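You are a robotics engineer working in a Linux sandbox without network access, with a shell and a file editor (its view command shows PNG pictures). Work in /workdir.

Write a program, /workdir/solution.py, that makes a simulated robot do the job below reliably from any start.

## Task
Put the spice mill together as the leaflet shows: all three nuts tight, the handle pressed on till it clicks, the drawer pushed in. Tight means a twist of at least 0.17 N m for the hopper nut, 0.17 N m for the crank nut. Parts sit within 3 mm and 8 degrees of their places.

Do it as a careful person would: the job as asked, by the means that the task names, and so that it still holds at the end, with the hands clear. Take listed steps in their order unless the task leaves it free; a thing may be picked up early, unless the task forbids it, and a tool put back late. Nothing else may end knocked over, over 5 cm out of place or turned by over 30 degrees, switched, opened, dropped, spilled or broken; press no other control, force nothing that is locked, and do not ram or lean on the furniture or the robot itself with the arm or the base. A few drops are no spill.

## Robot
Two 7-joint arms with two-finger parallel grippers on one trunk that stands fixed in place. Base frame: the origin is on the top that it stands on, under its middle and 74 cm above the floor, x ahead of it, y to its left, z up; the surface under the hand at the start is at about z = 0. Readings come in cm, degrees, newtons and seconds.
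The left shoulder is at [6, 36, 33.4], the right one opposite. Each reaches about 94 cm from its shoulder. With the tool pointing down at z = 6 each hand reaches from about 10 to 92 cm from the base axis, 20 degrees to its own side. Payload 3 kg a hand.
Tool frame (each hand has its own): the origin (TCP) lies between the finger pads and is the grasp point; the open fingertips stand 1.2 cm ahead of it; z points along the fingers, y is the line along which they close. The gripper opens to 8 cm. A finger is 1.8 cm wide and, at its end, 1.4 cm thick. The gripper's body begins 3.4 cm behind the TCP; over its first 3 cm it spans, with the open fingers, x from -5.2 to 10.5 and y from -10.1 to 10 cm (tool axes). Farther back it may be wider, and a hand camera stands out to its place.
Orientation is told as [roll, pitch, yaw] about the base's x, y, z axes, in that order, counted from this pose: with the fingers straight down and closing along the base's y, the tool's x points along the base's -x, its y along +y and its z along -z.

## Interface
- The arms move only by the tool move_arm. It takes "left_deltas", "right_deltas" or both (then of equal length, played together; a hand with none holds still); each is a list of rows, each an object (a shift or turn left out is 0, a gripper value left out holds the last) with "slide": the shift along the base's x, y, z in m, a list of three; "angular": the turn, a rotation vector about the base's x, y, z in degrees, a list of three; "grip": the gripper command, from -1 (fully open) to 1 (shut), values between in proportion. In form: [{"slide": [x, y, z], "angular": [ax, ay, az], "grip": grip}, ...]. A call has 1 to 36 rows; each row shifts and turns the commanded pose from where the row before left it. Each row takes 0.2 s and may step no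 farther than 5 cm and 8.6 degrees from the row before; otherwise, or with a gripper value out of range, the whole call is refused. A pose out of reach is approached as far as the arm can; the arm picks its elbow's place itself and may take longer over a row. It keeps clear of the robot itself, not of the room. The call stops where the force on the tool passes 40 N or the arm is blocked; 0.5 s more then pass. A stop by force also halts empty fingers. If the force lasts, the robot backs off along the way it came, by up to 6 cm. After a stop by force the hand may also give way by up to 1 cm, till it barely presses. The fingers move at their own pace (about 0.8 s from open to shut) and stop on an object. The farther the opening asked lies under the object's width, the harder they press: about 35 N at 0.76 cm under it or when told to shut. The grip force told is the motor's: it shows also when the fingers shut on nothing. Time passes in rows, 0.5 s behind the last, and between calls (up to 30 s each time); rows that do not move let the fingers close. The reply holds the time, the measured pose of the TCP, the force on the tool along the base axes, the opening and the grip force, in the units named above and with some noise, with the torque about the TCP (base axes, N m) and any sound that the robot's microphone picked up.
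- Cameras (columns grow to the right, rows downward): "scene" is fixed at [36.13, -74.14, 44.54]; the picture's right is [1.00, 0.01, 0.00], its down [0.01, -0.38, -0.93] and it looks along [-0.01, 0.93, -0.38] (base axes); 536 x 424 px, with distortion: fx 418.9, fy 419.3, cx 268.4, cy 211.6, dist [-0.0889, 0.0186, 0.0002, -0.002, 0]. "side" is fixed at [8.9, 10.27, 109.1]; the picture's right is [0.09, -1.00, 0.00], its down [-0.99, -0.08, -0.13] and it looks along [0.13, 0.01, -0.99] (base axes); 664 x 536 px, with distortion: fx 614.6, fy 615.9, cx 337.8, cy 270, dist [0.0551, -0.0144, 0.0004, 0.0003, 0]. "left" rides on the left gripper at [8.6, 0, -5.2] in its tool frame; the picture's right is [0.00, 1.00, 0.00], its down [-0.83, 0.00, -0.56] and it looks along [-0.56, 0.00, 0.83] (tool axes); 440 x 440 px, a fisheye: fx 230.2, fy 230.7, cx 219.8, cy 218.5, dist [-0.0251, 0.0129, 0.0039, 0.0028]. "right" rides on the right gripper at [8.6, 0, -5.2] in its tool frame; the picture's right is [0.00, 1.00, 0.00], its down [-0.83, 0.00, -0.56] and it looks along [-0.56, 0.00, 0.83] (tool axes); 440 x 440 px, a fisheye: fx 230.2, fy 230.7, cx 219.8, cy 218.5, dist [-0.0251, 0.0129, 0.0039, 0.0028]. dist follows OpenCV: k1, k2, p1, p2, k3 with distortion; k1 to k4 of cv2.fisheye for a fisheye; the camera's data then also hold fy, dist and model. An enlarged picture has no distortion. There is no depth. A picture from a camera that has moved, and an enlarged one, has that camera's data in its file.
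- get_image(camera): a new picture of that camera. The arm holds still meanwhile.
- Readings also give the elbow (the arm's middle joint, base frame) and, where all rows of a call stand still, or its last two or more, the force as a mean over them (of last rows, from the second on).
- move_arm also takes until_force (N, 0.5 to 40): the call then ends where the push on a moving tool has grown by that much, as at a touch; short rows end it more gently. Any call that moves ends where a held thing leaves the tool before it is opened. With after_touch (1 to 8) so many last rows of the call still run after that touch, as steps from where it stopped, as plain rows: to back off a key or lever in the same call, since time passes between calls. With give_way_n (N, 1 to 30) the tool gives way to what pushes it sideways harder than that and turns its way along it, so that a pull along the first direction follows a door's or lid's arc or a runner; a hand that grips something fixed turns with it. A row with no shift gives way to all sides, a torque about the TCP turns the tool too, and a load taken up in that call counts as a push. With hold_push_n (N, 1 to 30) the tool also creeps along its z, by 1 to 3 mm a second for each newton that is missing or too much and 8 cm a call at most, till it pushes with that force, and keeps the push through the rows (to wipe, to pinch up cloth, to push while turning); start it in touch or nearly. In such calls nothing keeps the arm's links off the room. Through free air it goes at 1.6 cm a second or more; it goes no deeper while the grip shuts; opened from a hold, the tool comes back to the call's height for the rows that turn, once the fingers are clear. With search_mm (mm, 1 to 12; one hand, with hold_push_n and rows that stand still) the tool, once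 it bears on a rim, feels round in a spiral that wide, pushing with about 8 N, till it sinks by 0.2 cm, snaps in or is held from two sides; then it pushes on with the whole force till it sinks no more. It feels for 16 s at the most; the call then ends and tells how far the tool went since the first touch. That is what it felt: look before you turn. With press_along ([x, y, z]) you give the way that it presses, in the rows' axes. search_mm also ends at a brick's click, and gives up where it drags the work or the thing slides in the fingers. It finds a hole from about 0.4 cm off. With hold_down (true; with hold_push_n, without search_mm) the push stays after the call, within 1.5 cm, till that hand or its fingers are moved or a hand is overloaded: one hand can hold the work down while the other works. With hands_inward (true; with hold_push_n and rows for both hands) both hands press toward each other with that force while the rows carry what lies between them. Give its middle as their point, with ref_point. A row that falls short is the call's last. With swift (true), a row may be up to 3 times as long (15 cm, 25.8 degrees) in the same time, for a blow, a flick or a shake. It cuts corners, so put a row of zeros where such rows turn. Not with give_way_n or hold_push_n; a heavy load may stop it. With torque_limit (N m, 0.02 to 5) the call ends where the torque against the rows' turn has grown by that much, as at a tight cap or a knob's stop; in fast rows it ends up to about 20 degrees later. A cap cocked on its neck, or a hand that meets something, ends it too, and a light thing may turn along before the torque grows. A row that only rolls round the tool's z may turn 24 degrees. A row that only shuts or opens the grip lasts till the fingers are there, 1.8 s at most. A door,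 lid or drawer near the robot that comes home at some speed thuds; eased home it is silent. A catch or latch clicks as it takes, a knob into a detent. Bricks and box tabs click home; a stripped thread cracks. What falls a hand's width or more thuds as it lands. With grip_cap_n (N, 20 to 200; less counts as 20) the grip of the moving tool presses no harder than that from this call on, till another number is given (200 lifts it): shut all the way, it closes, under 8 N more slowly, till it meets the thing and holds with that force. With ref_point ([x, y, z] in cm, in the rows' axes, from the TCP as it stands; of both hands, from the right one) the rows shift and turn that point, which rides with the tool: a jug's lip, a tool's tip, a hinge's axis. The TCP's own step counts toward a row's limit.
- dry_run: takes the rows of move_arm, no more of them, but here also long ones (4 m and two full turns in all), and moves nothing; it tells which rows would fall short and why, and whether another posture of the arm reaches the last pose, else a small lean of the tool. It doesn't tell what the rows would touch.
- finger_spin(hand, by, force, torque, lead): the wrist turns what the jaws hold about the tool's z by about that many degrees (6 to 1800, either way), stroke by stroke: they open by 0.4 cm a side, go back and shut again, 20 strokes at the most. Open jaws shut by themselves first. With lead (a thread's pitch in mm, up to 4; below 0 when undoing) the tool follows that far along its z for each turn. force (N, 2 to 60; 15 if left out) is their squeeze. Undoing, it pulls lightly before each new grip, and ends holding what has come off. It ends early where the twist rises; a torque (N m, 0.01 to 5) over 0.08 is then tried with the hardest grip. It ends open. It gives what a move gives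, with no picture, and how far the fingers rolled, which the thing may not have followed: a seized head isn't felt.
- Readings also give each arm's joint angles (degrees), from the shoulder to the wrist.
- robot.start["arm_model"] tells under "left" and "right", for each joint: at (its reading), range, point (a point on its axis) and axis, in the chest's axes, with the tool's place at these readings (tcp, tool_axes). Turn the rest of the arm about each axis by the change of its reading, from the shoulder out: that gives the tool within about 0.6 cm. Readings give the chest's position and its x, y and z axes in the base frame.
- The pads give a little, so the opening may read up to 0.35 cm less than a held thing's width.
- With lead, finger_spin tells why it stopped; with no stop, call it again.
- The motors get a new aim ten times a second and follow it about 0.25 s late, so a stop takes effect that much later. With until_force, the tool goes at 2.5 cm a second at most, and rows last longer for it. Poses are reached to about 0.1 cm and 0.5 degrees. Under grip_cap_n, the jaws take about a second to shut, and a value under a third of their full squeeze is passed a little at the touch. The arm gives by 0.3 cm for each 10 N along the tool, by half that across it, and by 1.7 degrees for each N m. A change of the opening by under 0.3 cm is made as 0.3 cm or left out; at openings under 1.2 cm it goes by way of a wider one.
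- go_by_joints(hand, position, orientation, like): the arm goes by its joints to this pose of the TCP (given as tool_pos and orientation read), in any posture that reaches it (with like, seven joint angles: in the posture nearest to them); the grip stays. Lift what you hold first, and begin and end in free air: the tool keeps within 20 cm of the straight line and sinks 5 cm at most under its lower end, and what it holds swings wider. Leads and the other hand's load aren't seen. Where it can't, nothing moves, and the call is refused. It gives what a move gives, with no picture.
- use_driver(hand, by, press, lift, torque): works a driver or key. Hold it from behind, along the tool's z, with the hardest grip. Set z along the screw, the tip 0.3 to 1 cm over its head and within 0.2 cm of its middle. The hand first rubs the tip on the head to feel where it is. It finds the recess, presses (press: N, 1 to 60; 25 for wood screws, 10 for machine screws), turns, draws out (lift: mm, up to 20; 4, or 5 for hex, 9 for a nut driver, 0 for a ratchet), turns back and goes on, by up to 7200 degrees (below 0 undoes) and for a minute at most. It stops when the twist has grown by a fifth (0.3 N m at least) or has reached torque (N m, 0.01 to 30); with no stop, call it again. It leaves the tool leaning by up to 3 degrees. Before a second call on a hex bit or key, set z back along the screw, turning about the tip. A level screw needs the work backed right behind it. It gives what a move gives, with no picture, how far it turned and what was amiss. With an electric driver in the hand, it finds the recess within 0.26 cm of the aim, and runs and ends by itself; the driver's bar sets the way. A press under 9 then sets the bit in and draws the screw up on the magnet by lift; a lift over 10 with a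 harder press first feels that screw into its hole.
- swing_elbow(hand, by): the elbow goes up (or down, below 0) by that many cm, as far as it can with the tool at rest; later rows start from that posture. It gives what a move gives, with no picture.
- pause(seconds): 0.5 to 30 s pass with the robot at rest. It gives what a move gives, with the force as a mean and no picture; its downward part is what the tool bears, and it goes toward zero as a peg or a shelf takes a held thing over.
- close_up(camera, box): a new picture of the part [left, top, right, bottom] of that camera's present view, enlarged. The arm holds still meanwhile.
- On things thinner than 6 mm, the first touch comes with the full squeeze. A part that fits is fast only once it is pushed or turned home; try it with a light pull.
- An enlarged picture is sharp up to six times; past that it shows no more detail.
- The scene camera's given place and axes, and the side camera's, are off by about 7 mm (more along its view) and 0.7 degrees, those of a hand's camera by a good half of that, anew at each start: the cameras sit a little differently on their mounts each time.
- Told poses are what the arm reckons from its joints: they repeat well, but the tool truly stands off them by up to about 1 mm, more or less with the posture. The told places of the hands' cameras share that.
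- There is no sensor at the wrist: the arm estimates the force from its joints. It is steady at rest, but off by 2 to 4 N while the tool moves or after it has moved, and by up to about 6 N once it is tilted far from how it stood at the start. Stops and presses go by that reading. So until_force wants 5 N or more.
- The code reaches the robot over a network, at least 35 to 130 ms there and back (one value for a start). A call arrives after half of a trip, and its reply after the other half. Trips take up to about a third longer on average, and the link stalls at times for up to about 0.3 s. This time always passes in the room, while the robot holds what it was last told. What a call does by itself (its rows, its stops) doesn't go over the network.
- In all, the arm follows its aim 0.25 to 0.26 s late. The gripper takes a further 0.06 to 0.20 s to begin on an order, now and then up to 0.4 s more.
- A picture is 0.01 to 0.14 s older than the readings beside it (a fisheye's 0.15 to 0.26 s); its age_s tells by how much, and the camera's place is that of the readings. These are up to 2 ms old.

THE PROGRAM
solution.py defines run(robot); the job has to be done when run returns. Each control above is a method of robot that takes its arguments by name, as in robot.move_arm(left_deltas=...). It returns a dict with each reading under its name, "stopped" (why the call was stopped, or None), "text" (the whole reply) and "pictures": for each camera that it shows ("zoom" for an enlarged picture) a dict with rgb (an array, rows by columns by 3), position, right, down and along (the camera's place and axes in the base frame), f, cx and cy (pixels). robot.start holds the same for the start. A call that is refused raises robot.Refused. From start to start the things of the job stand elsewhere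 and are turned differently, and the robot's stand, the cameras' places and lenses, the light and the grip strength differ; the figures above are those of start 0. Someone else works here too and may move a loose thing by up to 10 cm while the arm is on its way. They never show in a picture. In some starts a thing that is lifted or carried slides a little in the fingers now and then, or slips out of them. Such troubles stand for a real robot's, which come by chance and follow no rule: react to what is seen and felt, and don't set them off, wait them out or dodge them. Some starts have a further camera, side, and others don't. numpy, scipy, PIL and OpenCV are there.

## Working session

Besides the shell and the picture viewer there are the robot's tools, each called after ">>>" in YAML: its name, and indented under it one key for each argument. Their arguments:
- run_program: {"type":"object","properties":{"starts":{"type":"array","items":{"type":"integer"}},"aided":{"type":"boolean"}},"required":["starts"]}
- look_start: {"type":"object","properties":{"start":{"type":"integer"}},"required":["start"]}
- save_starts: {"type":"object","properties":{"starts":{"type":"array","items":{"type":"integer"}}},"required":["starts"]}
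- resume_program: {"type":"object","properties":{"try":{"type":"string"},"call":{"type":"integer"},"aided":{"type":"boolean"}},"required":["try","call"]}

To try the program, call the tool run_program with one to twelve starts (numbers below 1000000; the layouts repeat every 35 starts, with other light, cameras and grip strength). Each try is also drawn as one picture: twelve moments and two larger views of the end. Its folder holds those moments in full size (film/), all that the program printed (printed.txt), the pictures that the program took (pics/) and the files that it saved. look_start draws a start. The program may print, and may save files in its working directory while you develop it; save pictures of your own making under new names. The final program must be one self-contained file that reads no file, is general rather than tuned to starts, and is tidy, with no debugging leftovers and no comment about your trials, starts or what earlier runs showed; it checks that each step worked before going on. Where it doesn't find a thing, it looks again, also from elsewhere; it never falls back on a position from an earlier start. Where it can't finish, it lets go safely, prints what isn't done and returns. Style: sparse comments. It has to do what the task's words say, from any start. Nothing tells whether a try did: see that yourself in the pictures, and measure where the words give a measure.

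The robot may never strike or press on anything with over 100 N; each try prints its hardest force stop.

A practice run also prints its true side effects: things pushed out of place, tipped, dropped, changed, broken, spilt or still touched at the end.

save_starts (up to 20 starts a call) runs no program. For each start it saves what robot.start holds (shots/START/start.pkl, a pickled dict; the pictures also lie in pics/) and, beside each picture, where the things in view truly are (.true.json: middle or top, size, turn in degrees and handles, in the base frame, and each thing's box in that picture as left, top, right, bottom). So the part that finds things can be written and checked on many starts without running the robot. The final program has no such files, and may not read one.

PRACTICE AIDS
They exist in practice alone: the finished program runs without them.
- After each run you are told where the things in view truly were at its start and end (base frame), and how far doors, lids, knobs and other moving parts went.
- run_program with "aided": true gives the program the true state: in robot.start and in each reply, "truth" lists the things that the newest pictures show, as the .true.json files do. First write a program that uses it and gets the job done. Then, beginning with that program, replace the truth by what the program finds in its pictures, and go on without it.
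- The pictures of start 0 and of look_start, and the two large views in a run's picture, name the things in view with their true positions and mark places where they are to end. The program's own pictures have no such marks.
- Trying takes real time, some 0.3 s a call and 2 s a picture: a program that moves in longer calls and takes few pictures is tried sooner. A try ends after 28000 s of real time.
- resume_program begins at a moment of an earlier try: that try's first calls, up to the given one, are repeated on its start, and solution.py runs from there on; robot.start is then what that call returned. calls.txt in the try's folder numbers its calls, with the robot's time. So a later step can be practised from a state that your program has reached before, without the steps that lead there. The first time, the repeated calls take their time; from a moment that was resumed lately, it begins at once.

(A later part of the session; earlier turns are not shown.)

```bash
cd /workdir; for f in runs/06[12]*/log.txt runs/07*/log.txt; do awk -v f=${f:5:12} '/fit plan/{p=$5" "$6} /lowered/{l=$0} /since the first touch/{w=$0} / felt /{sub(/.*lowered/,"",l); sub(/pos.*F/,"F",l); sub(/M\[.*/,"",l); s=$0; sub(/.*felt/,"",s); sub(/pos.*F/,"F",s); sub(/M\[.*/,"",s); sub(/.*touch:/,"",w); print f,p,"L",l,"went",substr(w,1,60),"->",s}' $f; done | sed 's/  */ /g'; grep -h "FAILED" runs/06[12]*/log.txt runs/07*/log.txt | sed 's/.*FAILED//' | sort | uniq -c | sort -rn
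```

```text
061_start13/ hopper left L [0. 0.03 1.88] F[-0.7, -1.3, -2.1] went [0.0, -0.12, -1.91]', 'stopped in row 5 (left hand): it san -> [ 0.01 -0.1 -0.02] F[-2.7, -0.5, 3.6] 
061_start78/ collar left L [ 0. -0.06 1.88] F[1.3, -0.3, 0.0] went [-0.04, 0.1, -1.73]', 'stopped in row 5 (left hand): it san -> [0.04 0.01 0.13] F[0.7, -0.5, -0.5] 
061_start80/ hopper nut L [-0.04 0.04 0.77] F[-2.1, -0.1, 0.3] went [-0.09, -0.08, -0.67]', 'stopped in row 5 (right hand): it -> [-0.14 -0.03 0.07] F[-0.6, 0.1, 0.8] 
061_start84/ burr ring L [-0.03 -0.04 0.55] F[-0.1, -1.3, 0.5] went [-0.02, -0.04, 0.01]', 'stopped in row 5 (left hand): it sa -> [ 0. -0.12 -0.28] F[1.9, 2.1, 2.7] 
061_start84/ hopper left L [ 0.02 -0.01 0.81] F[0.4, 0.7, -0.8] went [-0.04, -0.03, -0.78]', 'stopped in row 5 (left hand): it s -> [ 0.04 -0.08 0.02] F[1.3, -0.2, 1.9] 
061_start84/ crank left L [0.07 0.02 0.7 ] F[-0.6, 2.4, 1.4] went [0.03, 0.05, -0.58]', 'stopped in row 5 (left hand): it san -> [0.1 0.02 0.14] F[-0.4, 1.2, 0.7] 
061_start88/ hopper nut L [ 0.11 -0.02 0.76] F[0.9, 1.5, -0.2] went [-0.05, 0.06, -0.64]', 'stopped in row 5 (left hand): it sa -> [0.05 0.05 0.09] F[1.1, 0.2, -0.2] 
061_start91/ hopper right L [ 0.13 -0.03 1.82] F[4.2, 1.8, -0.7] went [0.04, -0.08, -1.72]', 'stopped in row 5 (right hand): it s -> [ 0.24 -0.08 0. ] F[1.3, 0.8, -1.0] 
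062_start105 hopper nut L [-0.03 -0.02 0.71] F[-1.6, 0.0, -1.1] went [0.0, -0.03, -0.02]', 'stopped in row 5 (right hand): it sa -> [-0. -0.06 0.04] F[-2.3, -0.2, 0.4] 
062_start106 hopper nut L [-0.02 -0.01 0.67] F[1.1, 3.1, 1.0] went [0.0, 0.0, -0.01]', 'stopped in row 5 (left hand): it sank -> [-0.06 0. 0.07] F[0.2, 0.1, 0.6] 
062_start108 hopper left L [0.05 0.02 0.59] F[1.5, -0.8, -4.1] went [0.01, 0.12, 0.02]', 'stopped in row 5 (left hand): it sank -> [0.09 0.12 0.61] F[2.5, -1.7, -2.5] 
062_start108 hopper left L [0.05 0.02 0.59] F[1.5, -0.8, -4.1] went [-0.04, -0.01, -0.05]', 'stopped in row 5 (left hand): it s -> [0.08 0.1 0.49] F[0.3, -0.9, -0.6] 
062_start108 hopper left L [ 0.02 -0.08 1.83] F[-0.9, -1.8, -2.2] went [0.06, 0.27, -1.92]', 'stopped in row 5 (left hand): it san -> [ 0.06 0.19 -0.1 ] F[1.2, -0.3, -3.7] 
062_start108 hopper nut L [-0.01 0. 0.71] F[-0.2, -1.3, -0.6] went [0.0, 0.01, -0.02]', 'stopped in row 5 (right hand): it san -> [-0.03 -0.03 0.03] F[-0.3, -2.2, 0.3] 
062_start120 hopper nut L [ 0.05 -0. 0.67] F[1.1, 0.6, 0.9] went [0.0, -0.01, -0.01]', 'stopped in row 5 (right hand): it sa -> [-0.03 -0.05 0.03] F[3.2, 1.1, 3.3] 
062_start120 collar left L [ 0.01 -0.04 1.96] F[-0.1, 2.0, 2.1] went [-0.1, 0.13, -1.73]', 'stopped in row 5 (left hand): it san -> [-0.08 0.09 0.21] F[0.9, 1.0, 2.7] 
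062_start131 hopper right L [-0.04 -0.04 1.88] F[0.7, 0.9, -2.3] went [0.06, 0.14, -1.89]', 'stopped in row 5 (right hand): it sa -> [0.04 0.15 0.01] F[0.3, 0.9, -3.6] 
062_start131 hopper nut L [-0. -0.01 0.76] F[0.4, -1.3, -1.6] went [-0.02, -0.06, -0.66]', 'stopped in row 5 (right hand): it -> [ 0.01 -0.07 0.08] F[-0.3, 0.3, -1.6] 
062_start131 crank nut L [0.01 0. 0.42] F[0.5, 0.1, 3.6] went [0.14, 0.05, -0.5]', 'stopped in row 5 (left hand): it sank -> [ 0.17 0.02 -0.09] F[1.4, -1.7, 2.0] 
062_start136 hopper nut L [0. 0.01 0.67] F[-0.9, -0.3, 0.4] went [0.0, -0.03, 0.0]', 'stopped in row 5 (right hand): it sank -> [-0.03 -0.05 0.03] F[-1.1, -1.4, 1.2] 
062_start136 hopper nut L [-0. -0.06 0.71] F[0.8, 1.3, 0.1] went [-0.02, 0.08, -0.65]', 'stopped in row 5 (left hand): it sa -> [-0.01 0.02 0.04] F[2.3, -0.7, 0.5] 
062_start137 collar left L [ 0.02 -0.05 1.87] F[-0.1, 0.3, 1.2] went [0.06, 0.18, 0.0]', 'stopped in row 5 (left hand): it sank -> [0.03 0.18 0.19] F[-0.8, -0.3, 1.3] 
070_start142 collar left L [ 0.01 -0.05 1.22] F[0.9, 2.2, 0.9] went [-0.11, 0.17, 0.0]', 'stopped in row 5 (left hand): it sank -> [-0.11 0.13 0.17] F[1.5, 1.0, 3.0] 
070_start156 burr ring L [ 0.01 -0.01 0.66] F[-1.9, -1.2, -1.1] went [0.02, 0.0, -0.9]', 'stopped in row 5 (left hand): it sank -> [ 0.06 0.02 -0.31] F[-2.9, -0.4, -0.9] 
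070_start156 hopper nut L [ 0.06 -0.04 0.65] F[-0.6, 2.4, -1.6] went [0.0, 0.01, -0.01]', 'stopped in row 5 (left hand): it sank -> [0.02 0.02 0. ] F[-0.2, 1.8, 1.0] 
070_start164 hopper nut L [0. 0.07 0.75] F[-1.9, -3.2, -0.9] went [-0.05, -0.13, -0.64]', 'stopped in row 5 (right hand): it -> [-0.02 -0.09 0.09] F[-0.1, -1.9, 1.9] 
070_start168 crank nut L [-0.01 -0.03 0.31] F[-0.1, 1.3, -0.4] went [-0.17, 0.12, -0.01]', 'stopped in row 5 (left hand): it sa -> [-0.22 0.1 -0.08] F[1.1, 0.8, -0.9] 
070_start170 hopper left L [-0.03 0.05 1.81] F[-0.4, -1.4, -1.4] went [-0.16, 0.05, 0.01]', 'stopped in row 5 (left hand): it san -> [-0.18 0.05 0. ] F[-1.7, -0.6, -2.0] 
071_start186 burr ring L [-0.02 -0.01 0.62] F[0.7, 0.3, -0.6] went [0.03, 0.16, 0.0]', 'stopped in row 5 (left hand): it sank -> [ 0.03 0.16 -0.35] F[0.1, 1.0, 1.1] 
071_start186 hopper nut L [ 0.01 -0.01 0.67] F[-0.6, 2.2, -0.5] went [0.0, 0.0, 0.0]', 'stopped in row 5 (right hand): it sank a -> [ 0.01 -0. 0.06] F[-1.0, 1.5, 0.0] 
071_start200 hopper right L [0. 0.07 1.76] F[0.3, -0.1, -0.5] went [-0.11, 0.08, -0.74]', 'head pan, tilt: [9.8, 65.3]', 'stop -> [-0.07 0.13 -0.06] F[0.7, 0.6, -0.7] 
071_start200 crank left L [ 0. -0.04 0.6 ] F[0.3, 1.8, -2.6] went [-0.13, -0.06, -0.15]', 'head pan, tilt: [9.8, 65.3]'] -> [-0.16 -0.14 0.43] F[1.8, 0.7, 4.3] 
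071_start200 crank left L [ 0. -0.04 0.6 ] F[0.3, 1.8, -2.6] went [0.05, 0.07, 0.0]', 'head pan, tilt: [9.8, 65.3]', 'stopped -> [-0.1 -0.08 0.44] F[-1.7, -0.7, -1.2] 
071_start203 crank nut L [0.02 0.03 0.51] F[-0.4, -1.1, 0.7] went [-0.01, -0.17, 0.01]', 'stopped in row 5 (left hand): it sa -> [ 0.1 -0.24 0.01] F[0.5, -1.0, -0.7] 
071_start211 hopper right L [ 0.02 -0.06 1.87] F[1.0, 0.5, -2.0] went [0.02, 0.04, -1.79]', 'stopped in row 5 (right hand): it sa -> [ 0.15 0.01 -0.07] F[0.8, 0.7, -3.3] 
071_start211 hopper nut L [ 0.02 -0.05 0.62] F[-0.8, 0.1, -0.6] went [0.08, -0.02, -0.05]', 'stopped in row 5 (left hand): it sa -> [ 0.05 -0.02 -0.03] F[-0.6, 0.2, 0.4] 
071_start211 hopper nut L [-0.03 0.01 0.67] F[-1.5, 1.1, -1.0] went [0.01, 0.0, -0.02]', 'stopped in row 5 (left hand): it sank -> [-0.06 0.03 0.01] F[-1.7, -0.1, -0.1] 
071_start212 spindle right L [-0.02 0.04 0.71] F[-0.3, 1.1, -0.4] went [0.11, -0.19, -0.03]'] -> [ 0.06 -0.14 -0.14] F[-3.2, 5.7, 7.1] 
071_start212 hopper nut L [ 0.02 -0. 0.68] F[-0.1, 1.0, -0.1] went [-0.29, -0.36, -0.04]'] -> [-0.28 -0.4 0.02] F[-2.4, 9.9, 8.4] 
071_start213 hopper left L [0.1 0.06 1.74] F[0.7, 0.7, -1.4] went [-0.07, 0.06, -1.63]', 'stopped in row 5 (left hand): it sa -> [ 0.17 0.15 -0.01] F[0.4, -1.1, -1.2] 
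071_start213 hopper nut L [-0. 0. 0.75] F[-1.2, -0.8, 2.2] went [0.0, 0.0, -0.01]', 'stopped in row 5 (right hand): it sank -> [-0.02 -0.04 0.06] F[-1.9, 0.2, 2.8] 
071_start213 crank left L [ 0.02 -0.04 0.52] F[-0.1, 0.0, -2.4] went [0.2, 0.05, -0.09]'] -> [ 0.22 0.01 -0.11] F[-4.1, -1.6, 5.9] 
071_start213 crank nut L [-0.03 -0.11 0.48] F[-1.4, 0.4, -0.7] went [0.15, 0.05, -0.5]', 'stopped in row 5 (left hand): it sank -> [ 0.15 -0.05 -0.05] F[-1.3, 0.8, 0.6] 
071_start224 hopper left L [ 0. -0.1 1.76] F[-0.6, -2.2, -1.7] went [-0.1, 0.0, -1.65]', 'stopped in row 5 (left hand): it sank -> [-0.09 -0.13 -0.13] F[1.4, -3.1, 3.7] 
071_start230 crank right L [0.05 0.01 0.47] F[-1.6, 1.2, -0.8] went [0.07, -0.13, -0.1]', 'stopped in row 5 (right hand): it sa -> [ 0.13 -0.1 -0.13] F[-2.0, 0.2, -1.2] 
     13  the hopper nut is not where it was
     13  the crank nut is not where it was
     12  the handle is not where it was
      9  the drawer does not go in
      8  the right hand did not get there: out of reach
      8  the fingers met something beside the nut
      6  the hopper nut slipped out of the fingers
      3  the burr ring is not where it was
      2  the hopper slipped out of the fingers
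      2  the handle slipped out of the fingers
      2  the fingers do not get to the handle
      2  the drawer is not where it was
      2  the drawer has shifted in the fingers
      2  the crank slipped out of the fingers
      2  the crank is not where it was
      1  the left hand did not get there: out of reach
      1  the hopper nut does not sit in its place
      1  the hopper is not where it was
      1  the hopper does not go in
      1  the fingers missed the hopper nut
      1  the fingers do not get to the hopper nut
      1  the drawer slipped out of the fingers
      1  the crank nut slipped out of the fingers
      1  the crank does not go in
      1  the burr ring slipped out of the fingers
```

```bash
cd /workdir; grep -B12 -A22 "FAILED the crank does not go in" runs/071_start200/log.txt | sed 's/  */ /g; s/ M\[[^]]*\]//' | cut -c1-190; grep -B6 -A6 "FAILED the right hand did not" runs/071_start203/log.txt | sed 's/  */ /g; s/ M\[[^]]*\]//' | cut -c1-260
```

```text
[1047s #722] sight case 0.71 [27.38 0.06 0. ] ypr[101.3 0. 0. ] moved [ 0. 0.01 -0.01] ypr[0. 0. 0.]
[1047s #723] inspect crank 0.75 change [ 0. -0.03 0. ] ypr[0. 0. 0.] 
[1048s #724] move_arm says ['head pan, tilt: [9.8, 65.3]']
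[1049s #725] move_arm says ['head pan, tilt: [9.8, 65.3]']
[1049s #725] aligned pos[27.29, -1.62, 18.02] o[0.2, -1.9, -93.3] F[-1.0, 0.8, -3.1] w1.76 g28.4
[1050s #726] move_arm says ['head pan, tilt: [9.8, 65.3]']
[1053s #727] move_arm says ['head pan, tilt: [9.8, 65.3]', "stopped in row 13 (left hand): the force on the tool changed by as much as was asked; the commanded pose now lies on the row's lin
[1053s #727] lowered [ 0. -0.04 0.6 ] pos[27.32, -1.68, 16.33] o[-0.1, -1.8, -93.6] F[0.3, 1.8, -2.6] w1.76 g29.1
[1070s #728] move_arm says ['the left tool went since the first touch: [-0.13, -0.06, -0.15]', 'head pan, tilt: [9.8, 65.3]']
[1070s #728] felt [-0.16 -0.14 0.43] pos[27.16, -1.78, 16.16] o[-0.5, -1.2, -96.4] F[1.8, 0.7, 4.3] w1.76 g29.4
[1075s #729] move_arm says ['the left tool went since the first touch: [0.05, 0.07, 0.0]', 'head pan, tilt: [9.8, 65.3]', 'stopped in row 5 (left hand): it sank and bears again, or is held f
[1075s #729] felt [-0.1 -0.08 0.44] pos[27.22, -1.72, 16.17] o[-0.6, -1.3, -98.6] F[-1.7, -0.7, -1.2] w1.76 g29.1
[1075s #729] FAILED the crank does not go in
[1076s #730] move_arm says ['head pan, tilt: [9.8, 65.3]']
[1076s #731] move_arm says ['head pan, tilt: [9.8, 65.3]']
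[1078s #732] move_arm says ['head pan, tilt: [9.8, 65.3]']
[1078s #733] move_arm says ['head pan, tilt: [9.8, 65.3]']
[1081s #734] go_by_joints says ['head pan, tilt: [9.8, 65.3]']
[1083s #735] go_by_joints says ['head pan, tilt: [9.8, 65.3]']
[1084s #736] pause says ['head pan, tilt: [9.8, 65.3]']
[1084s #738] found case 0.78 0.77 True [1. 0.43 1. ] [27. -0.]
[1089s #739] go_by_joints says ['head pan, tilt: [9.8, 65.3]']
[1091s #740] go_by_joints says ['head pan, tilt: [9.8, 65.3]']
[1093s #741] go_by_joints says ['head pan, tilt: [9.8, 65.3]']
[1094s #742] pause says ['head pan, tilt: [9.8, 65.3]']
[1094s #743] inspect crank 0.76 change [-0.06 0.01 -0.03] ypr[ 0.2 4.2 -0.6] 
[1098s #744] move_arm says ['head pan, tilt: [9.8, 65.3]']
[1098s #745] move_arm says ['head pan, tilt: [9.8, 65.3]']
[1100s #746] move_arm says ['head pan, tilt: [9.8, 65.3]']
[1100s #746] put pos[33.98, -22.13, 1.42] o[-0.8, -6.2, -90.0] F[-2.0, 2.3, -1.0] w1.76 g28.6
[1101s #747] move_arm says ['head pan, tilt: [9.8, 65.3]']
[1103s #748] move_arm says ['head pan, tilt: [9.8, 65.3]']
[1105s #749] go_by_joints says ['head pan, tilt: [9.8, 65.3]']
[1106s #750] pause says ['head pan, tilt: [9.8, 65.3]']
[1106s #751] square 0.48 10.9
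[1158s #839] move_arm says ["stopped in row 5 (right hand): the force on the tool changed by as much as was asked; the commanded pose now lies on the row's line, as far along as the tool got"]
[1158s #839] put pos[39.6, -43.64, 1.75] o[-0.1, 19.8, -30.6] F[-0.3, 0.9, 2.0] w2.46 g37.8
[1161s #841] fit plan handle right 3.58 2.6 [-0.33 0. 2.42] ypr[180. 70. 0.]
[1172s #845] sight handle 0.76 [ 41.39 -44.53 1.34] ypr[-30.1 88.6 179.6] moved [-0.22 -0.24 0.29] ypr[ 0. 8.4 -0.3]
[1176s #846] move_arm says ['right hand out of reach, approached as far as the arm can: row 14 (row 14: joint 6 at its end (1 is at the shoulder); short by 0.4 cm and 1.0 degrees)']
[1177s #847] move_arm says ['right hand out of reach, approached as far as the arm can: row 1 (row 1: joint 6 at its end (1 is at the shoulder); short by 1.1 cm and 2.0 degrees)']
[1177s #847] FAILED the right hand did not get there: out of reach
[1186s #856] found case 0.65 0.68 True [1. 0.45 1. ] [37. -0.]
[1190s #860] found handle 0.63 0.73 True [1. 0.97 1. ] [ 41. -44.]
[1198s #865] crank 0.78 [0.02 0.1 0.02] ypr[-1. -1.9 2.5]
[1198s #865] shift handle left 4.34 [ 39.12 -43.17 1.7 ] ypr[-29.7 -34. 0. ] [ 20. -16. 0.] ypr[150. 0. 0.]
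[1214s #870] sight handle 0.7 [ 41.44 -44.43 1.46] ypr[-29.6 86.7 179.9] moved [ 0.03 -0.05 -0.14] ypr[ 0. -0.7 -0.2]
[1220s #873] gripped pos[39.24, -43.23, 1.68] o[0.0, -33.3, -29.3] F[0.2, -0.8, -1.2] w2.46 g38.0
```

```bash
cd /workdir; wc -l src/*.py; ls runs | tail -15; cat src/g_move.py
```

```text
    99 src/a_geom.py
   249 src/b_arm.py
   300 src/c_eye.py
   208 src/d_parts.py
   207 src/e_robot.py
   179 src/f_look.py
   417 src/g_move.py
   340 src/h_steps.py
   201 src/i_drawer.py
   229 src/j_find.py
    79 src/k_run.py
  2508 total
070_start170
070_start174
070_start197
071_start186
071_start200
071_start201
071_start203
071_start204
071_start205
071_start209
071_start211
071_start212
071_start213
071_start224
071_start230


# ---------------------------------------------------------------- picking and placing

AWKWARD = 3.5
Move = collections.namedtuple('Move', 'cost hand grasp width q_from goal q_to')
# How a part is fitted on a base: its seats there, the pitches of the grasp, and the offsets it passes on its way.
Fitting = collections.namedtuple('Fitting', 'base seats pitches way')


@functools.cache
def grasps(kind, pitches, spare=False):
    """The tool's poses on the part, with its width there, to which the open fingers come without meeting it."""
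    found = []
    for (hold, width), pitch in itertools.product(kind.spare if spare else kind.holds, pitches):
        grasp = hold @ at(pitch=pitch) @ DOWN @ at(z=-0.35)
        front = [(x, side * (kind.spread(width) / 2 + y), z) for x in (-0.9, 0, 0.9) for side in (-1, 1)
                 for y, z in ((0.1, 1.2), (0.7, 1.2), (1.35, 1.2), (2.2, -0.7), (2.8, -1.8))]
        front += [(x, y, -3.2) for x in (-2, 0, 2) for y in range(-10, 11)]
        if not kind.mesh.hides(apply(grasp, -80 * Z), apply(grasp, front)).any():
            found.append((grasp, width))
    return found


def off_table(grasp, *poses):
    """The grasp, raised on the part till the fingertips clear the table with the part at each of these poses."""
    for pose in poses:
        T = pose @ grasp
        lowest = T[2, 3] + 1.2 * T[2, 2] - 0.9 * abs(T[2, 0]) - 3 * abs(T[2, 1])
        grasp = inv(pose) @ shifted(T, max(0, 0.2 - lowest) * Z)
    return grasp


def lift_off(part, pose, T):
    """Where the tool goes from T once it holds the part at this pose: off the mill or out of the holder straight up."""
    if pose[2, 3] > 5:
        return shifted(T, max(17.5 - pose[2, 3], 3) * Z)
    return shifted(T, 5 * Z) if part.kind is SPINDLE else shifted(back(T, 4), Z)


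def level(T):
    """Whether the tool at T points downward, with both fingers equally high."""
    return T[2, 2] < -0.2 and abs(T[2, 1]) < 0.15


def reach_for(room, part, pose, grasp):
    """Cost and postures for reaching to the part at this pose and away again, or None."""
    T = pose @ grasp
    if T[2, 2] < -0.2:
        return room.follow([back(T, 6), shifted(T, 0.3 * Z), lift_off(part, pose, T)])


def retreat(T):
    return shifted(back(T, 5), 2 * Z)


def way_in(fitting, seat, grasp):
    poses = [fitting.base.pose @ at(*offset) @ seat @ grasp for offset in fitting.way]
    return poses + [retreat(poses[-1])]


def plan_way_in(room, fitting, seat, grasp):
    """Cost and postures for the way in, or None; looking across the mill at an outlying seat costs more."""
    poses = way_in(fitting, seat, grasp)
    plan = room.follow(poses)
    aside = norm((poses[0] @ CAMERA - fitting.base.pose)[:2, 3]) if norm(seat[:2, 3]) > 6 else np.inf
    return plan and (plan[0] + max(0, 2 - aside / 6), plan[1])


def plan_fitting(cell, part, pose, fitting):
    """The best way to take the part from this pose straight to the case, or None."""
    moves = []
    for hand in cell.hands:
        rooms, at_seat = {}, {}
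        for grasp, width in grasps(part.kind, fitting.pitches):
            room = rooms.setdefault(width, hand.room(part.kind.spread(width), (part,), alone=True))
            grasp = off_table(grasp, pose)
            pick = level(pose @ grasp) and reach_for(room, part, pose, grasp)
            for seat in fitting.seats if pick else ():
                key = (width, *(seat @ grasp).round(2).ravel())
                if key not in at_seat:
                    at_seat[key] = plan_way_in(room, fitting, seat, grasp)
                if at_seat[key]:
                    cost, postures = at_seat[key]
                    cost += pick[0] + norm(pick[1][-1] - postures[0]) / 250 + 1 + grasp[2, 2] + width / 10
                    cost += part.grudge(hand, grasp)
                    moves.append(Move(cost, hand, grasp, width, pick[1][0], seat, postures[0]))
    return min(moves, key=best, default=None)


def plan_delivery(hand, fitting):
    """The best way to fit the part as it sits in the fingers, or None."""
    part, grasp, width = hand.held, inv(hand.grasp), hand.span
    hand.held = None
    room = hand.room(width + 1, (part,), alone=True)
    hand.held = part
    plans = [(seat, plan_way_in(room, fitting, seat, grasp)) for seat in fitting.seats]
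    return min((Move(plan[0] + norm(plan[1][0] - hand.q) / 100, hand, grasp, width, None, seat, plan[1][0])
                for seat, plan in plans if plan), key=best, default=None)


def free_spots(cell, part, reserved=()):
    """A few places on the table with room for the part and a hand."""
    spots = np.array([(x, y, 0) for x in range(16, 50, 2) for y in range(-44, 46, 2)], float)
    room = np.min([block_distance(blk, spots + h * Z) + (3 if blk[0][2, 3] + blk[1][2] < 2.6 else 0)
                   for blk in [*cell.blocks((part,)), *cell.stand, *reserved] for h in (1, 8)], 0) - part.kind.radius
    worth = np.where(room > 4.5, np.minimum(room, 11) - norm(spots - part.middle) / 12, -np.inf)
    for _ in range(5):
        if np.isfinite(worth.max()):
            spot = spots[worth.argmax()]
            yield spot
            worth[norm(spots - spot) < 14] = -np.inf


def places(cell, part, pose, reserved=()):
    """The rests that are no less upright than this pose, the most upright first, each with spots for it."""
    for rest in sorted(part.kind.rests, key=lambda T: -T[2, 2]):
        if part.kind is SPINDLE and rest[2, 2] > 0.9:
            yield IN_HOLDER, cell.parts['holder'].pose[:3, 3]
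        elif rest[2, 2] > pose[2, 2] - 0.3:
            yield from ((rest, spot) for spot in free_spots(cell, part, reserved))


def plan_puts(room, part, grasp, rest, spot):
    for goal in (at(*spot, yaw) @ rest for yaw in range(0, 360, 30)):
        put = reach_for(room, part, goal, grasp)
        if put:
            yield put[0], goal, put[1][-1]


def plan_picks(cell, part, pose):
    """Ways to take the part by any of its holds, as (cost, the grasp's share of it, hand, grasp, width, room)."""
    picks = []
    for hand, spare in itertools.product(cell.hands, (False, True)):
        for grasp, width in grasps(part.kind, range(0, 360, 10), spare):
            if level(pose @ grasp):
                room = hand.room(part.kind.spread(width), (part,), alone=True)
                pick = reach_for(room, part, pose, off_table(grasp, pose))
                if pick:
                    extra = 1 + (pose @ grasp)[2, 2] + part.grudge(hand, grasp) + 0.7 * spare
                    picks.append((pick[0] + extra, extra, hand, grasp, width, room))
    return sorted(picks, key=best)


def plan_shifts(cell, part, pose, reserved=()):
    """Ways to set the part down elsewhere."""
    picks = plan_picks(cell, part, pose)
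    for rest, spot in places(cell, part, pose, reserved):
        moves = []
        usable = [pick for pick in picks if level(rest @ pick[3])]
        for _, extra, hand, grasp, width, room in usable[:8]:
            grasp = off_table(grasp, pose, rest)
            pick = reach_for(room, part, pose, grasp)
            for cost, goal, q in plan_puts(room, part, grasp, rest, spot) if pick else ():
                cost += pick[0] + extra + norm(pick[1][-1] - q) / 250
                moves.append(Move(cost, hand, grasp, width, pick[1][0], goal, q))
        yield from sorted(moves, key=best)[:2]


def plan_shift(cell, part, pose, fitting, depth):
    """A move on the table after which the part can be fitted with at most depth more such moves."""
    plans = []
    for move in itertools.islice(plan_shifts(cell, part, pose), (12, 4, 2)[depth]):
        then = plan_shift(cell, part, move.goal, fitting, depth - 1) if depth else \
            plan_fitting(cell, part, move.goal, fitting)
        if then:
            plans.append(move._replace(cost=move.cost + then.cost))
        if len(plans) == (1 if depth else 6):
            break
    return min(plans, key=best, default=None)


def take(part, move):
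    hand = move.hand
    hand.cell.suspect = part
    park(hand.other)
    part.tried.append((hand, move.grasp))
    hand.grip(part.kind.spread(move.width))
    hand.travel(move.q_from, back(part.pose @ move.grasp, 6))
    sight(hand, part)
    T = part.pose @ move.grasp
    if hand.touch(T, 0.4, 12):
        part.tried += 4 * part.tried[-1:]
    else:
        hand.settle(T)
    if norm((hand.pose - T)[:3, 3]) > 0.7:
        raise Failed(f'the fingers do not get to the {part.kind.name}')
    hand.grip(0)
    log('gripped', brief(hand.cell.state, hand.name))  #D
    if not -0.45 < hand.width - move.width < 0.3:
        hand.grip(part.kind.spread(move.width))
        raise Failed(f'the fingers missed the {part.kind.name}')
    hand.held, hand.grasp, hand.span = part, inv(hand.pose) @ part.pose, hand.width
    hand.grasp[1, 3] = inv(move.grasp)[1, 3]
    hand.way_out = [lift_off(part, part.pose, hand.pose)]
    hand.back_out()
    hand.cell.squeeze = 0.0
    inspect(hand)


def let_go(hand, pose, width, away):
    """Leaves the held part at this pose and takes the open hand away from it."""
    hand.held.pose, hand.held = pose, None
    hand.grip(min(width, 8))
    hand.way_out = [away]
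    hand.back_out()


def put(hand, goal, q):
    part = hand.held
    hand.travel(q, lift_off(part, goal, goal @ inv(hand.grasp)))
    inspect(hand)
    T = goal @ inv(hand.grasp)
    if not hand.touch(shifted(T, Z), 0.5, 10):
        hand.touch(shifted(T, -0.1 * Z), 0.2, 6)
    log('put', brief(hand.cell.state, hand.name))  #D
    let_go(hand, goal, part.kind.spread(hand.span), back(hand.pose, 6))


def hanging(part, grasp, height=1.8, pitch=0, roll=0):
    """The part's pose over the origin with the tool leaning so, at this height or as low as the part lets it."""
    pose = at(z=height, pitch=pitch, roll=roll) @ DOWN @ inv(grasp)
    lowest = apply(pose, part.mesh.points)[:, 2].min()
    return shifted(pose, max(0, 0.2 - lowest) * Z - apply(pose, part.kind.middle) * (1, 1, 0))


def set_down(hand, reserved=()):
    """Puts the held part on the table, to be taken anew; where it has no rest, as it hangs."""
    park(hand.other)
    part, hand.held = hand.held, None
    room, grasp = hand.room(part.kind.spread(hand.span), (part,)), inv(hand.grasp)
    hand.held = part
    anyhow = [(hanging(part, grasp), spot) for spot in free_spots(hand.cell, part, reserved)]
    for rest, spot in (*places(hand.cell, part, DOWN, reserved), *anyhow):
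        plans = list(plan_puts(room, part, off_table(grasp, rest), rest, spot))
        if plans:
            put(hand, *min(plans, key=lambda plan: plan[0] + norm(plan[2] - hand.q) / 100)[1:])
            if any(rest is pose for pose, _ in anyhow):
                raise Failed(f'the {part.kind.name} had to be put down as it hung')
            return
    raise Failed(f'no place to put the {part.kind.name} down')


def steady(move):
    """Whether the held part still sits in the fingers as the move has it."""
    return alike(inv(move.hand.grasp), move.grasp, 0.8, 10)


def shift_part(part, move, reserved=()):
    log('shift', part.kind.name, move.hand.name, round(move.cost, 2), fmt(part.pose @ move.grasp @ DOWN), fmt(move.goal))  #D
    take(part, move)
    if steady(move):
        put(move.hand, move.goal, move.q_to)
    else:
        set_down(move.hand, reserved)


def put_aside(cell, part, reserved):
    """Takes a loose part out of the reserved blocks; tells whether there was a way."""
    move = min(itertools.islice(plan_shifts(cell, part, part.pose, reserved), 6), key=best, default=None)
    if move:
        shift_part(part, move, reserved)
    return bool(move)


def plan_push(cell, part, reserved):
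    """The best way to push the part toward open table with shut fingers, as (cost, hand, poses, posture), or None."""
    things, plans = cell.blocks((part,)) + cell.stand, []
    rooms = [(hand, hand.room(0, (part,), alone=True)) for hand in cell.hands]
    middle = part.middle * (1, 1, 0) + 0.5 * Z

    def crowding(point):
        return np.log(sum(np.exp(-block_distance(blk, point + 3 * Z) / 3) for blk in (*things, *reserved)))

    for direction, length in itertools.product(range(0, 360, 30), (6, 4)):
        way = about(2, direction) @ X
        if gap(things, part.points + np.linspace(2, length, 4)[:, None, None] * way) < 0.3:
            continue
        gain = crowding(middle) - crowding(middle + length * way)
        in_reach = bool(plan_picks(cell, part, shifted(part.pose, length * way)))
        if gain < -0.5 * (not reserved) and not in_reach:
            continue
        behind = next(middle - s * way for s in np.arange(2, 12, 0.3) if gap(part.blocks, middle[None] - s * way) > 2)
        cost = norm(behind - middle) / 2 - 2 * gain - 3 * in_reach - length / 2
        for (hand, room), yaw, pitch in itertools.product(rooms, range(0, 360, 45), (0, -20, -32, 25, 45)):
            start = at(*behind[:2], 1.75, direction + yaw, pitch) @ DOWN
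            end = shifted(start, (length + 1) * way)
            poses = [back(start, 5), start, end, shifted(back(end, 5), -way)]
            plan = room.follow(poses)
            if plan:
                plans.append((cost + plan[0] + yaw % 90 / 30, hand, poses, plan[1][0]))
    return min(plans, key=best, default=None)


def push_out(cell, part, reserved=()):
    """Pushes a part that no hand can take; tells whether there was a way."""
    plan = part.kind is not SPINDLE and part.pose[2, 3] < 5 and plan_push(cell, part, reserved)
    if not plan:
        return False
    _, hand, (above, start, end, away), q = plan
    log('push', part.kind.name, hand.name, fmt(start @ DOWN), fmt(end @ DOWN))  #D
    cell.suspect = part
    park(hand.other)
    hand.grip(0)
    hand.travel(q, above)
    if not hand.touch(start, 0.5, 10):
        hand.touch(end, 0.4, 12)
        part.pose = shifted(part.pose, (hand.pose - start)[:3, 3] * (0.85, 0.85, 0))
    hand.way_out = [shifted(away, (hand.pose - end)[:3, 3])]
    hand.back_out()
    find_again(cell)
    return True


def tip_over(cell, part):
    """Lets a tumbled part go in a lean from which it falls nearer to upright, if a hand can."""
    options = []
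    for cost, _, hand, grasp, width, room in plan_picks(cell, part, part.pose):
        grasp = off_table(grasp, part.pose)
        for lean in ((1.8, 50, 0), (1.8, -25, 0), (5, 0, 45), (5, 0, -45)):
            leant = hanging(part, grasp, *lean)
            lands = part.mesh.toppled(leant[2, :3])[2]
            if lands > part.pose[2, 2] + 0.4:
                options.append((cost / 10 - 2 * round(lands) - leant[2, 2], hand, grasp, width, room, leant))
    spots = [*free_spots(cell, part), part.middle * (1, 1, 0)]
    for (_, hand, grasp, width, room, leant), spot in itertools.product(sorted(options, key=best)[:8], spots):
        puts = list(plan_puts(room, part, grasp, leant, spot))
        if puts:
            cost, goal, q = min(puts, key=best)
            log('tip', part.kind.name, hand.name, fmt(goal))  #D
            shift_part(part, Move(cost, hand, grasp, width, reach_for(room, part, part.pose, grasp)[1][0], goal, q))
            raise Failed(f'the {part.kind.name} had to be tipped over')


def pick_up(cell, part, fitting):
    """Takes the part and returns the move that fits it, or else shifts it or a neighbour so that there will be one."""
    move = plan_fitting(cell, part, part.pose, fitting)
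    reserved = [post(8, 0, 5, *part.middle[:2])]
    if not move and part.pose[2, 2] < min(part.rests[0][2, 2] - 0.4, 0.6):
        tip_over(cell, part)
        if put_aside(cell, part, reserved):
            return None
    shifts = (plan_shift(cell, part, part.pose, fitting, depth) for depth in range(1 if move else 3))
    shift = None if move and move.cost < AWKWARD else next(filter(None, shifts), None)
    if move and not (shift and shift.cost < move.cost):
        log('fit plan', part.kind.name, move.hand.name, round(move.cost, 2), move.width, fmt(move.grasp @ DOWN))  #D
        take(part, move)
        return move
    if shift:
        return shift_part(part, shift)
    movable = [other for other in cell.loose if other is not part and other.kind is not SPINDLE and len(other.tried) < 2]
    neighbours = sorted(((gap(other.blocks, part.points), other) for other in movable), key=best)
    if not any(put_aside(cell, other, reserved) for away, other in neighbours if away < 12) and not push_out(cell, part):
        # In a narrow gap, the margin round the gripper's body is given up bit by bit.
        if cell.squeeze > 1:
            raise Failed(f'no way to take the {part.kind.name}')
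        cell.squeeze += 0.4
        log('squeeze', cell.squeeze)  #D


def fetch(cell, part, fitting):
    """Brings the part before its seat, setting it down on the way if it needs another grasp."""
    for _ in range(8):
        hand = next((hand for hand in cell.hands if hand.held is part), None)
        move = plan_delivery(hand, fitting) if hand else pick_up(cell, part, fitting)
        if move and steady(move):
            park(move.hand.other)
            move.hand.travel(move.q_to, way_in(fitting, move.goal, move.grasp)[0])
            return move
        if hand:
            set_down(hand)
    raise Failed(f'no way to bring the {part.kind.name} to its place')


def line_up(move, base, offset):
    """Holds the part at this offset from its seat, going by pictures of both; returns the tool's pose at the seat."""
    hand, name = move.hand, move.hand.held.kind.name
    for reach in (0.8, 0.4):
        log('showing', showing(hand, base, hand.pose))  #D
        if showing(hand, base, hand.pose) > 0.1 and hand.held.kind is not DRAWER:
            sight(hand, base, reach)
        elif reach > 0.5:
            peek(hand, base)
        if not inspect(hand):
            raise Failed(f'the {name} is not seen well in the fingers')
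        if not steady(move):
            raise Failed(f'the {name} has shifted in the fingers')
        hand.settle(base.pose @ at(*offset) @ move.goal @ inv(hand.grasp))
    hand.way_out.append(hand.pose)
    log('aligned', brief(hand.cell.state, hand.name))  #D
    return base.pose @ move.goal @ inv(hand.grasp)


def feel_in(hand, T, slack):
    """Lowers the held part till the tool is at T, feeling round where it bears on a rim."""
    hand.touch(shifted(T, -0.15 * Z), 0.15, 6)
    log('lowered', (hand.pose - T)[:3, 3].round(2), brief(hand.cell.state, hand.name))  #D
    for width in (3, 4):
        if (hand.pose - T)[2, 3] > slack:
            hand.play([{}] * 5, hold_push_n=8, search_mm=width, press_along=[0, 0, -1])
            log('felt', (hand.pose - T)[:3, 3].round(2), brief(hand.cell.state, hand.name))  #D
    if (hand.pose - T)[2, 3] > slack:
        raise Failed(f'the {hand.held.kind.name} does not go in')


def peck_in(hand, T, way, offsets, slack):
    """Advances the held part this way till the tool is at T; where it meets a rim, it backs off and tries beside."""
    before = (hand.pose - T)[:3, 3] @ way * way
    for offset in offsets:
        goal = shifted(T, offset)
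        hand.settle(shifted(goal, before))
        hand.touch(shifted(goal, 0.15 * way), 0.09, 6)
        log('pecked', np.round(offset, 2), round((T - hand.pose)[:3, 3] @ way, 2), brief(hand.cell.state, hand.name))  #D
        if (T - hand.pose)[:3, 3] @ way < slack:
            return goal
        hand.line(shifted(goal, before))
    raise Failed(f'the {hand.held.kind.name} does not go in')
```

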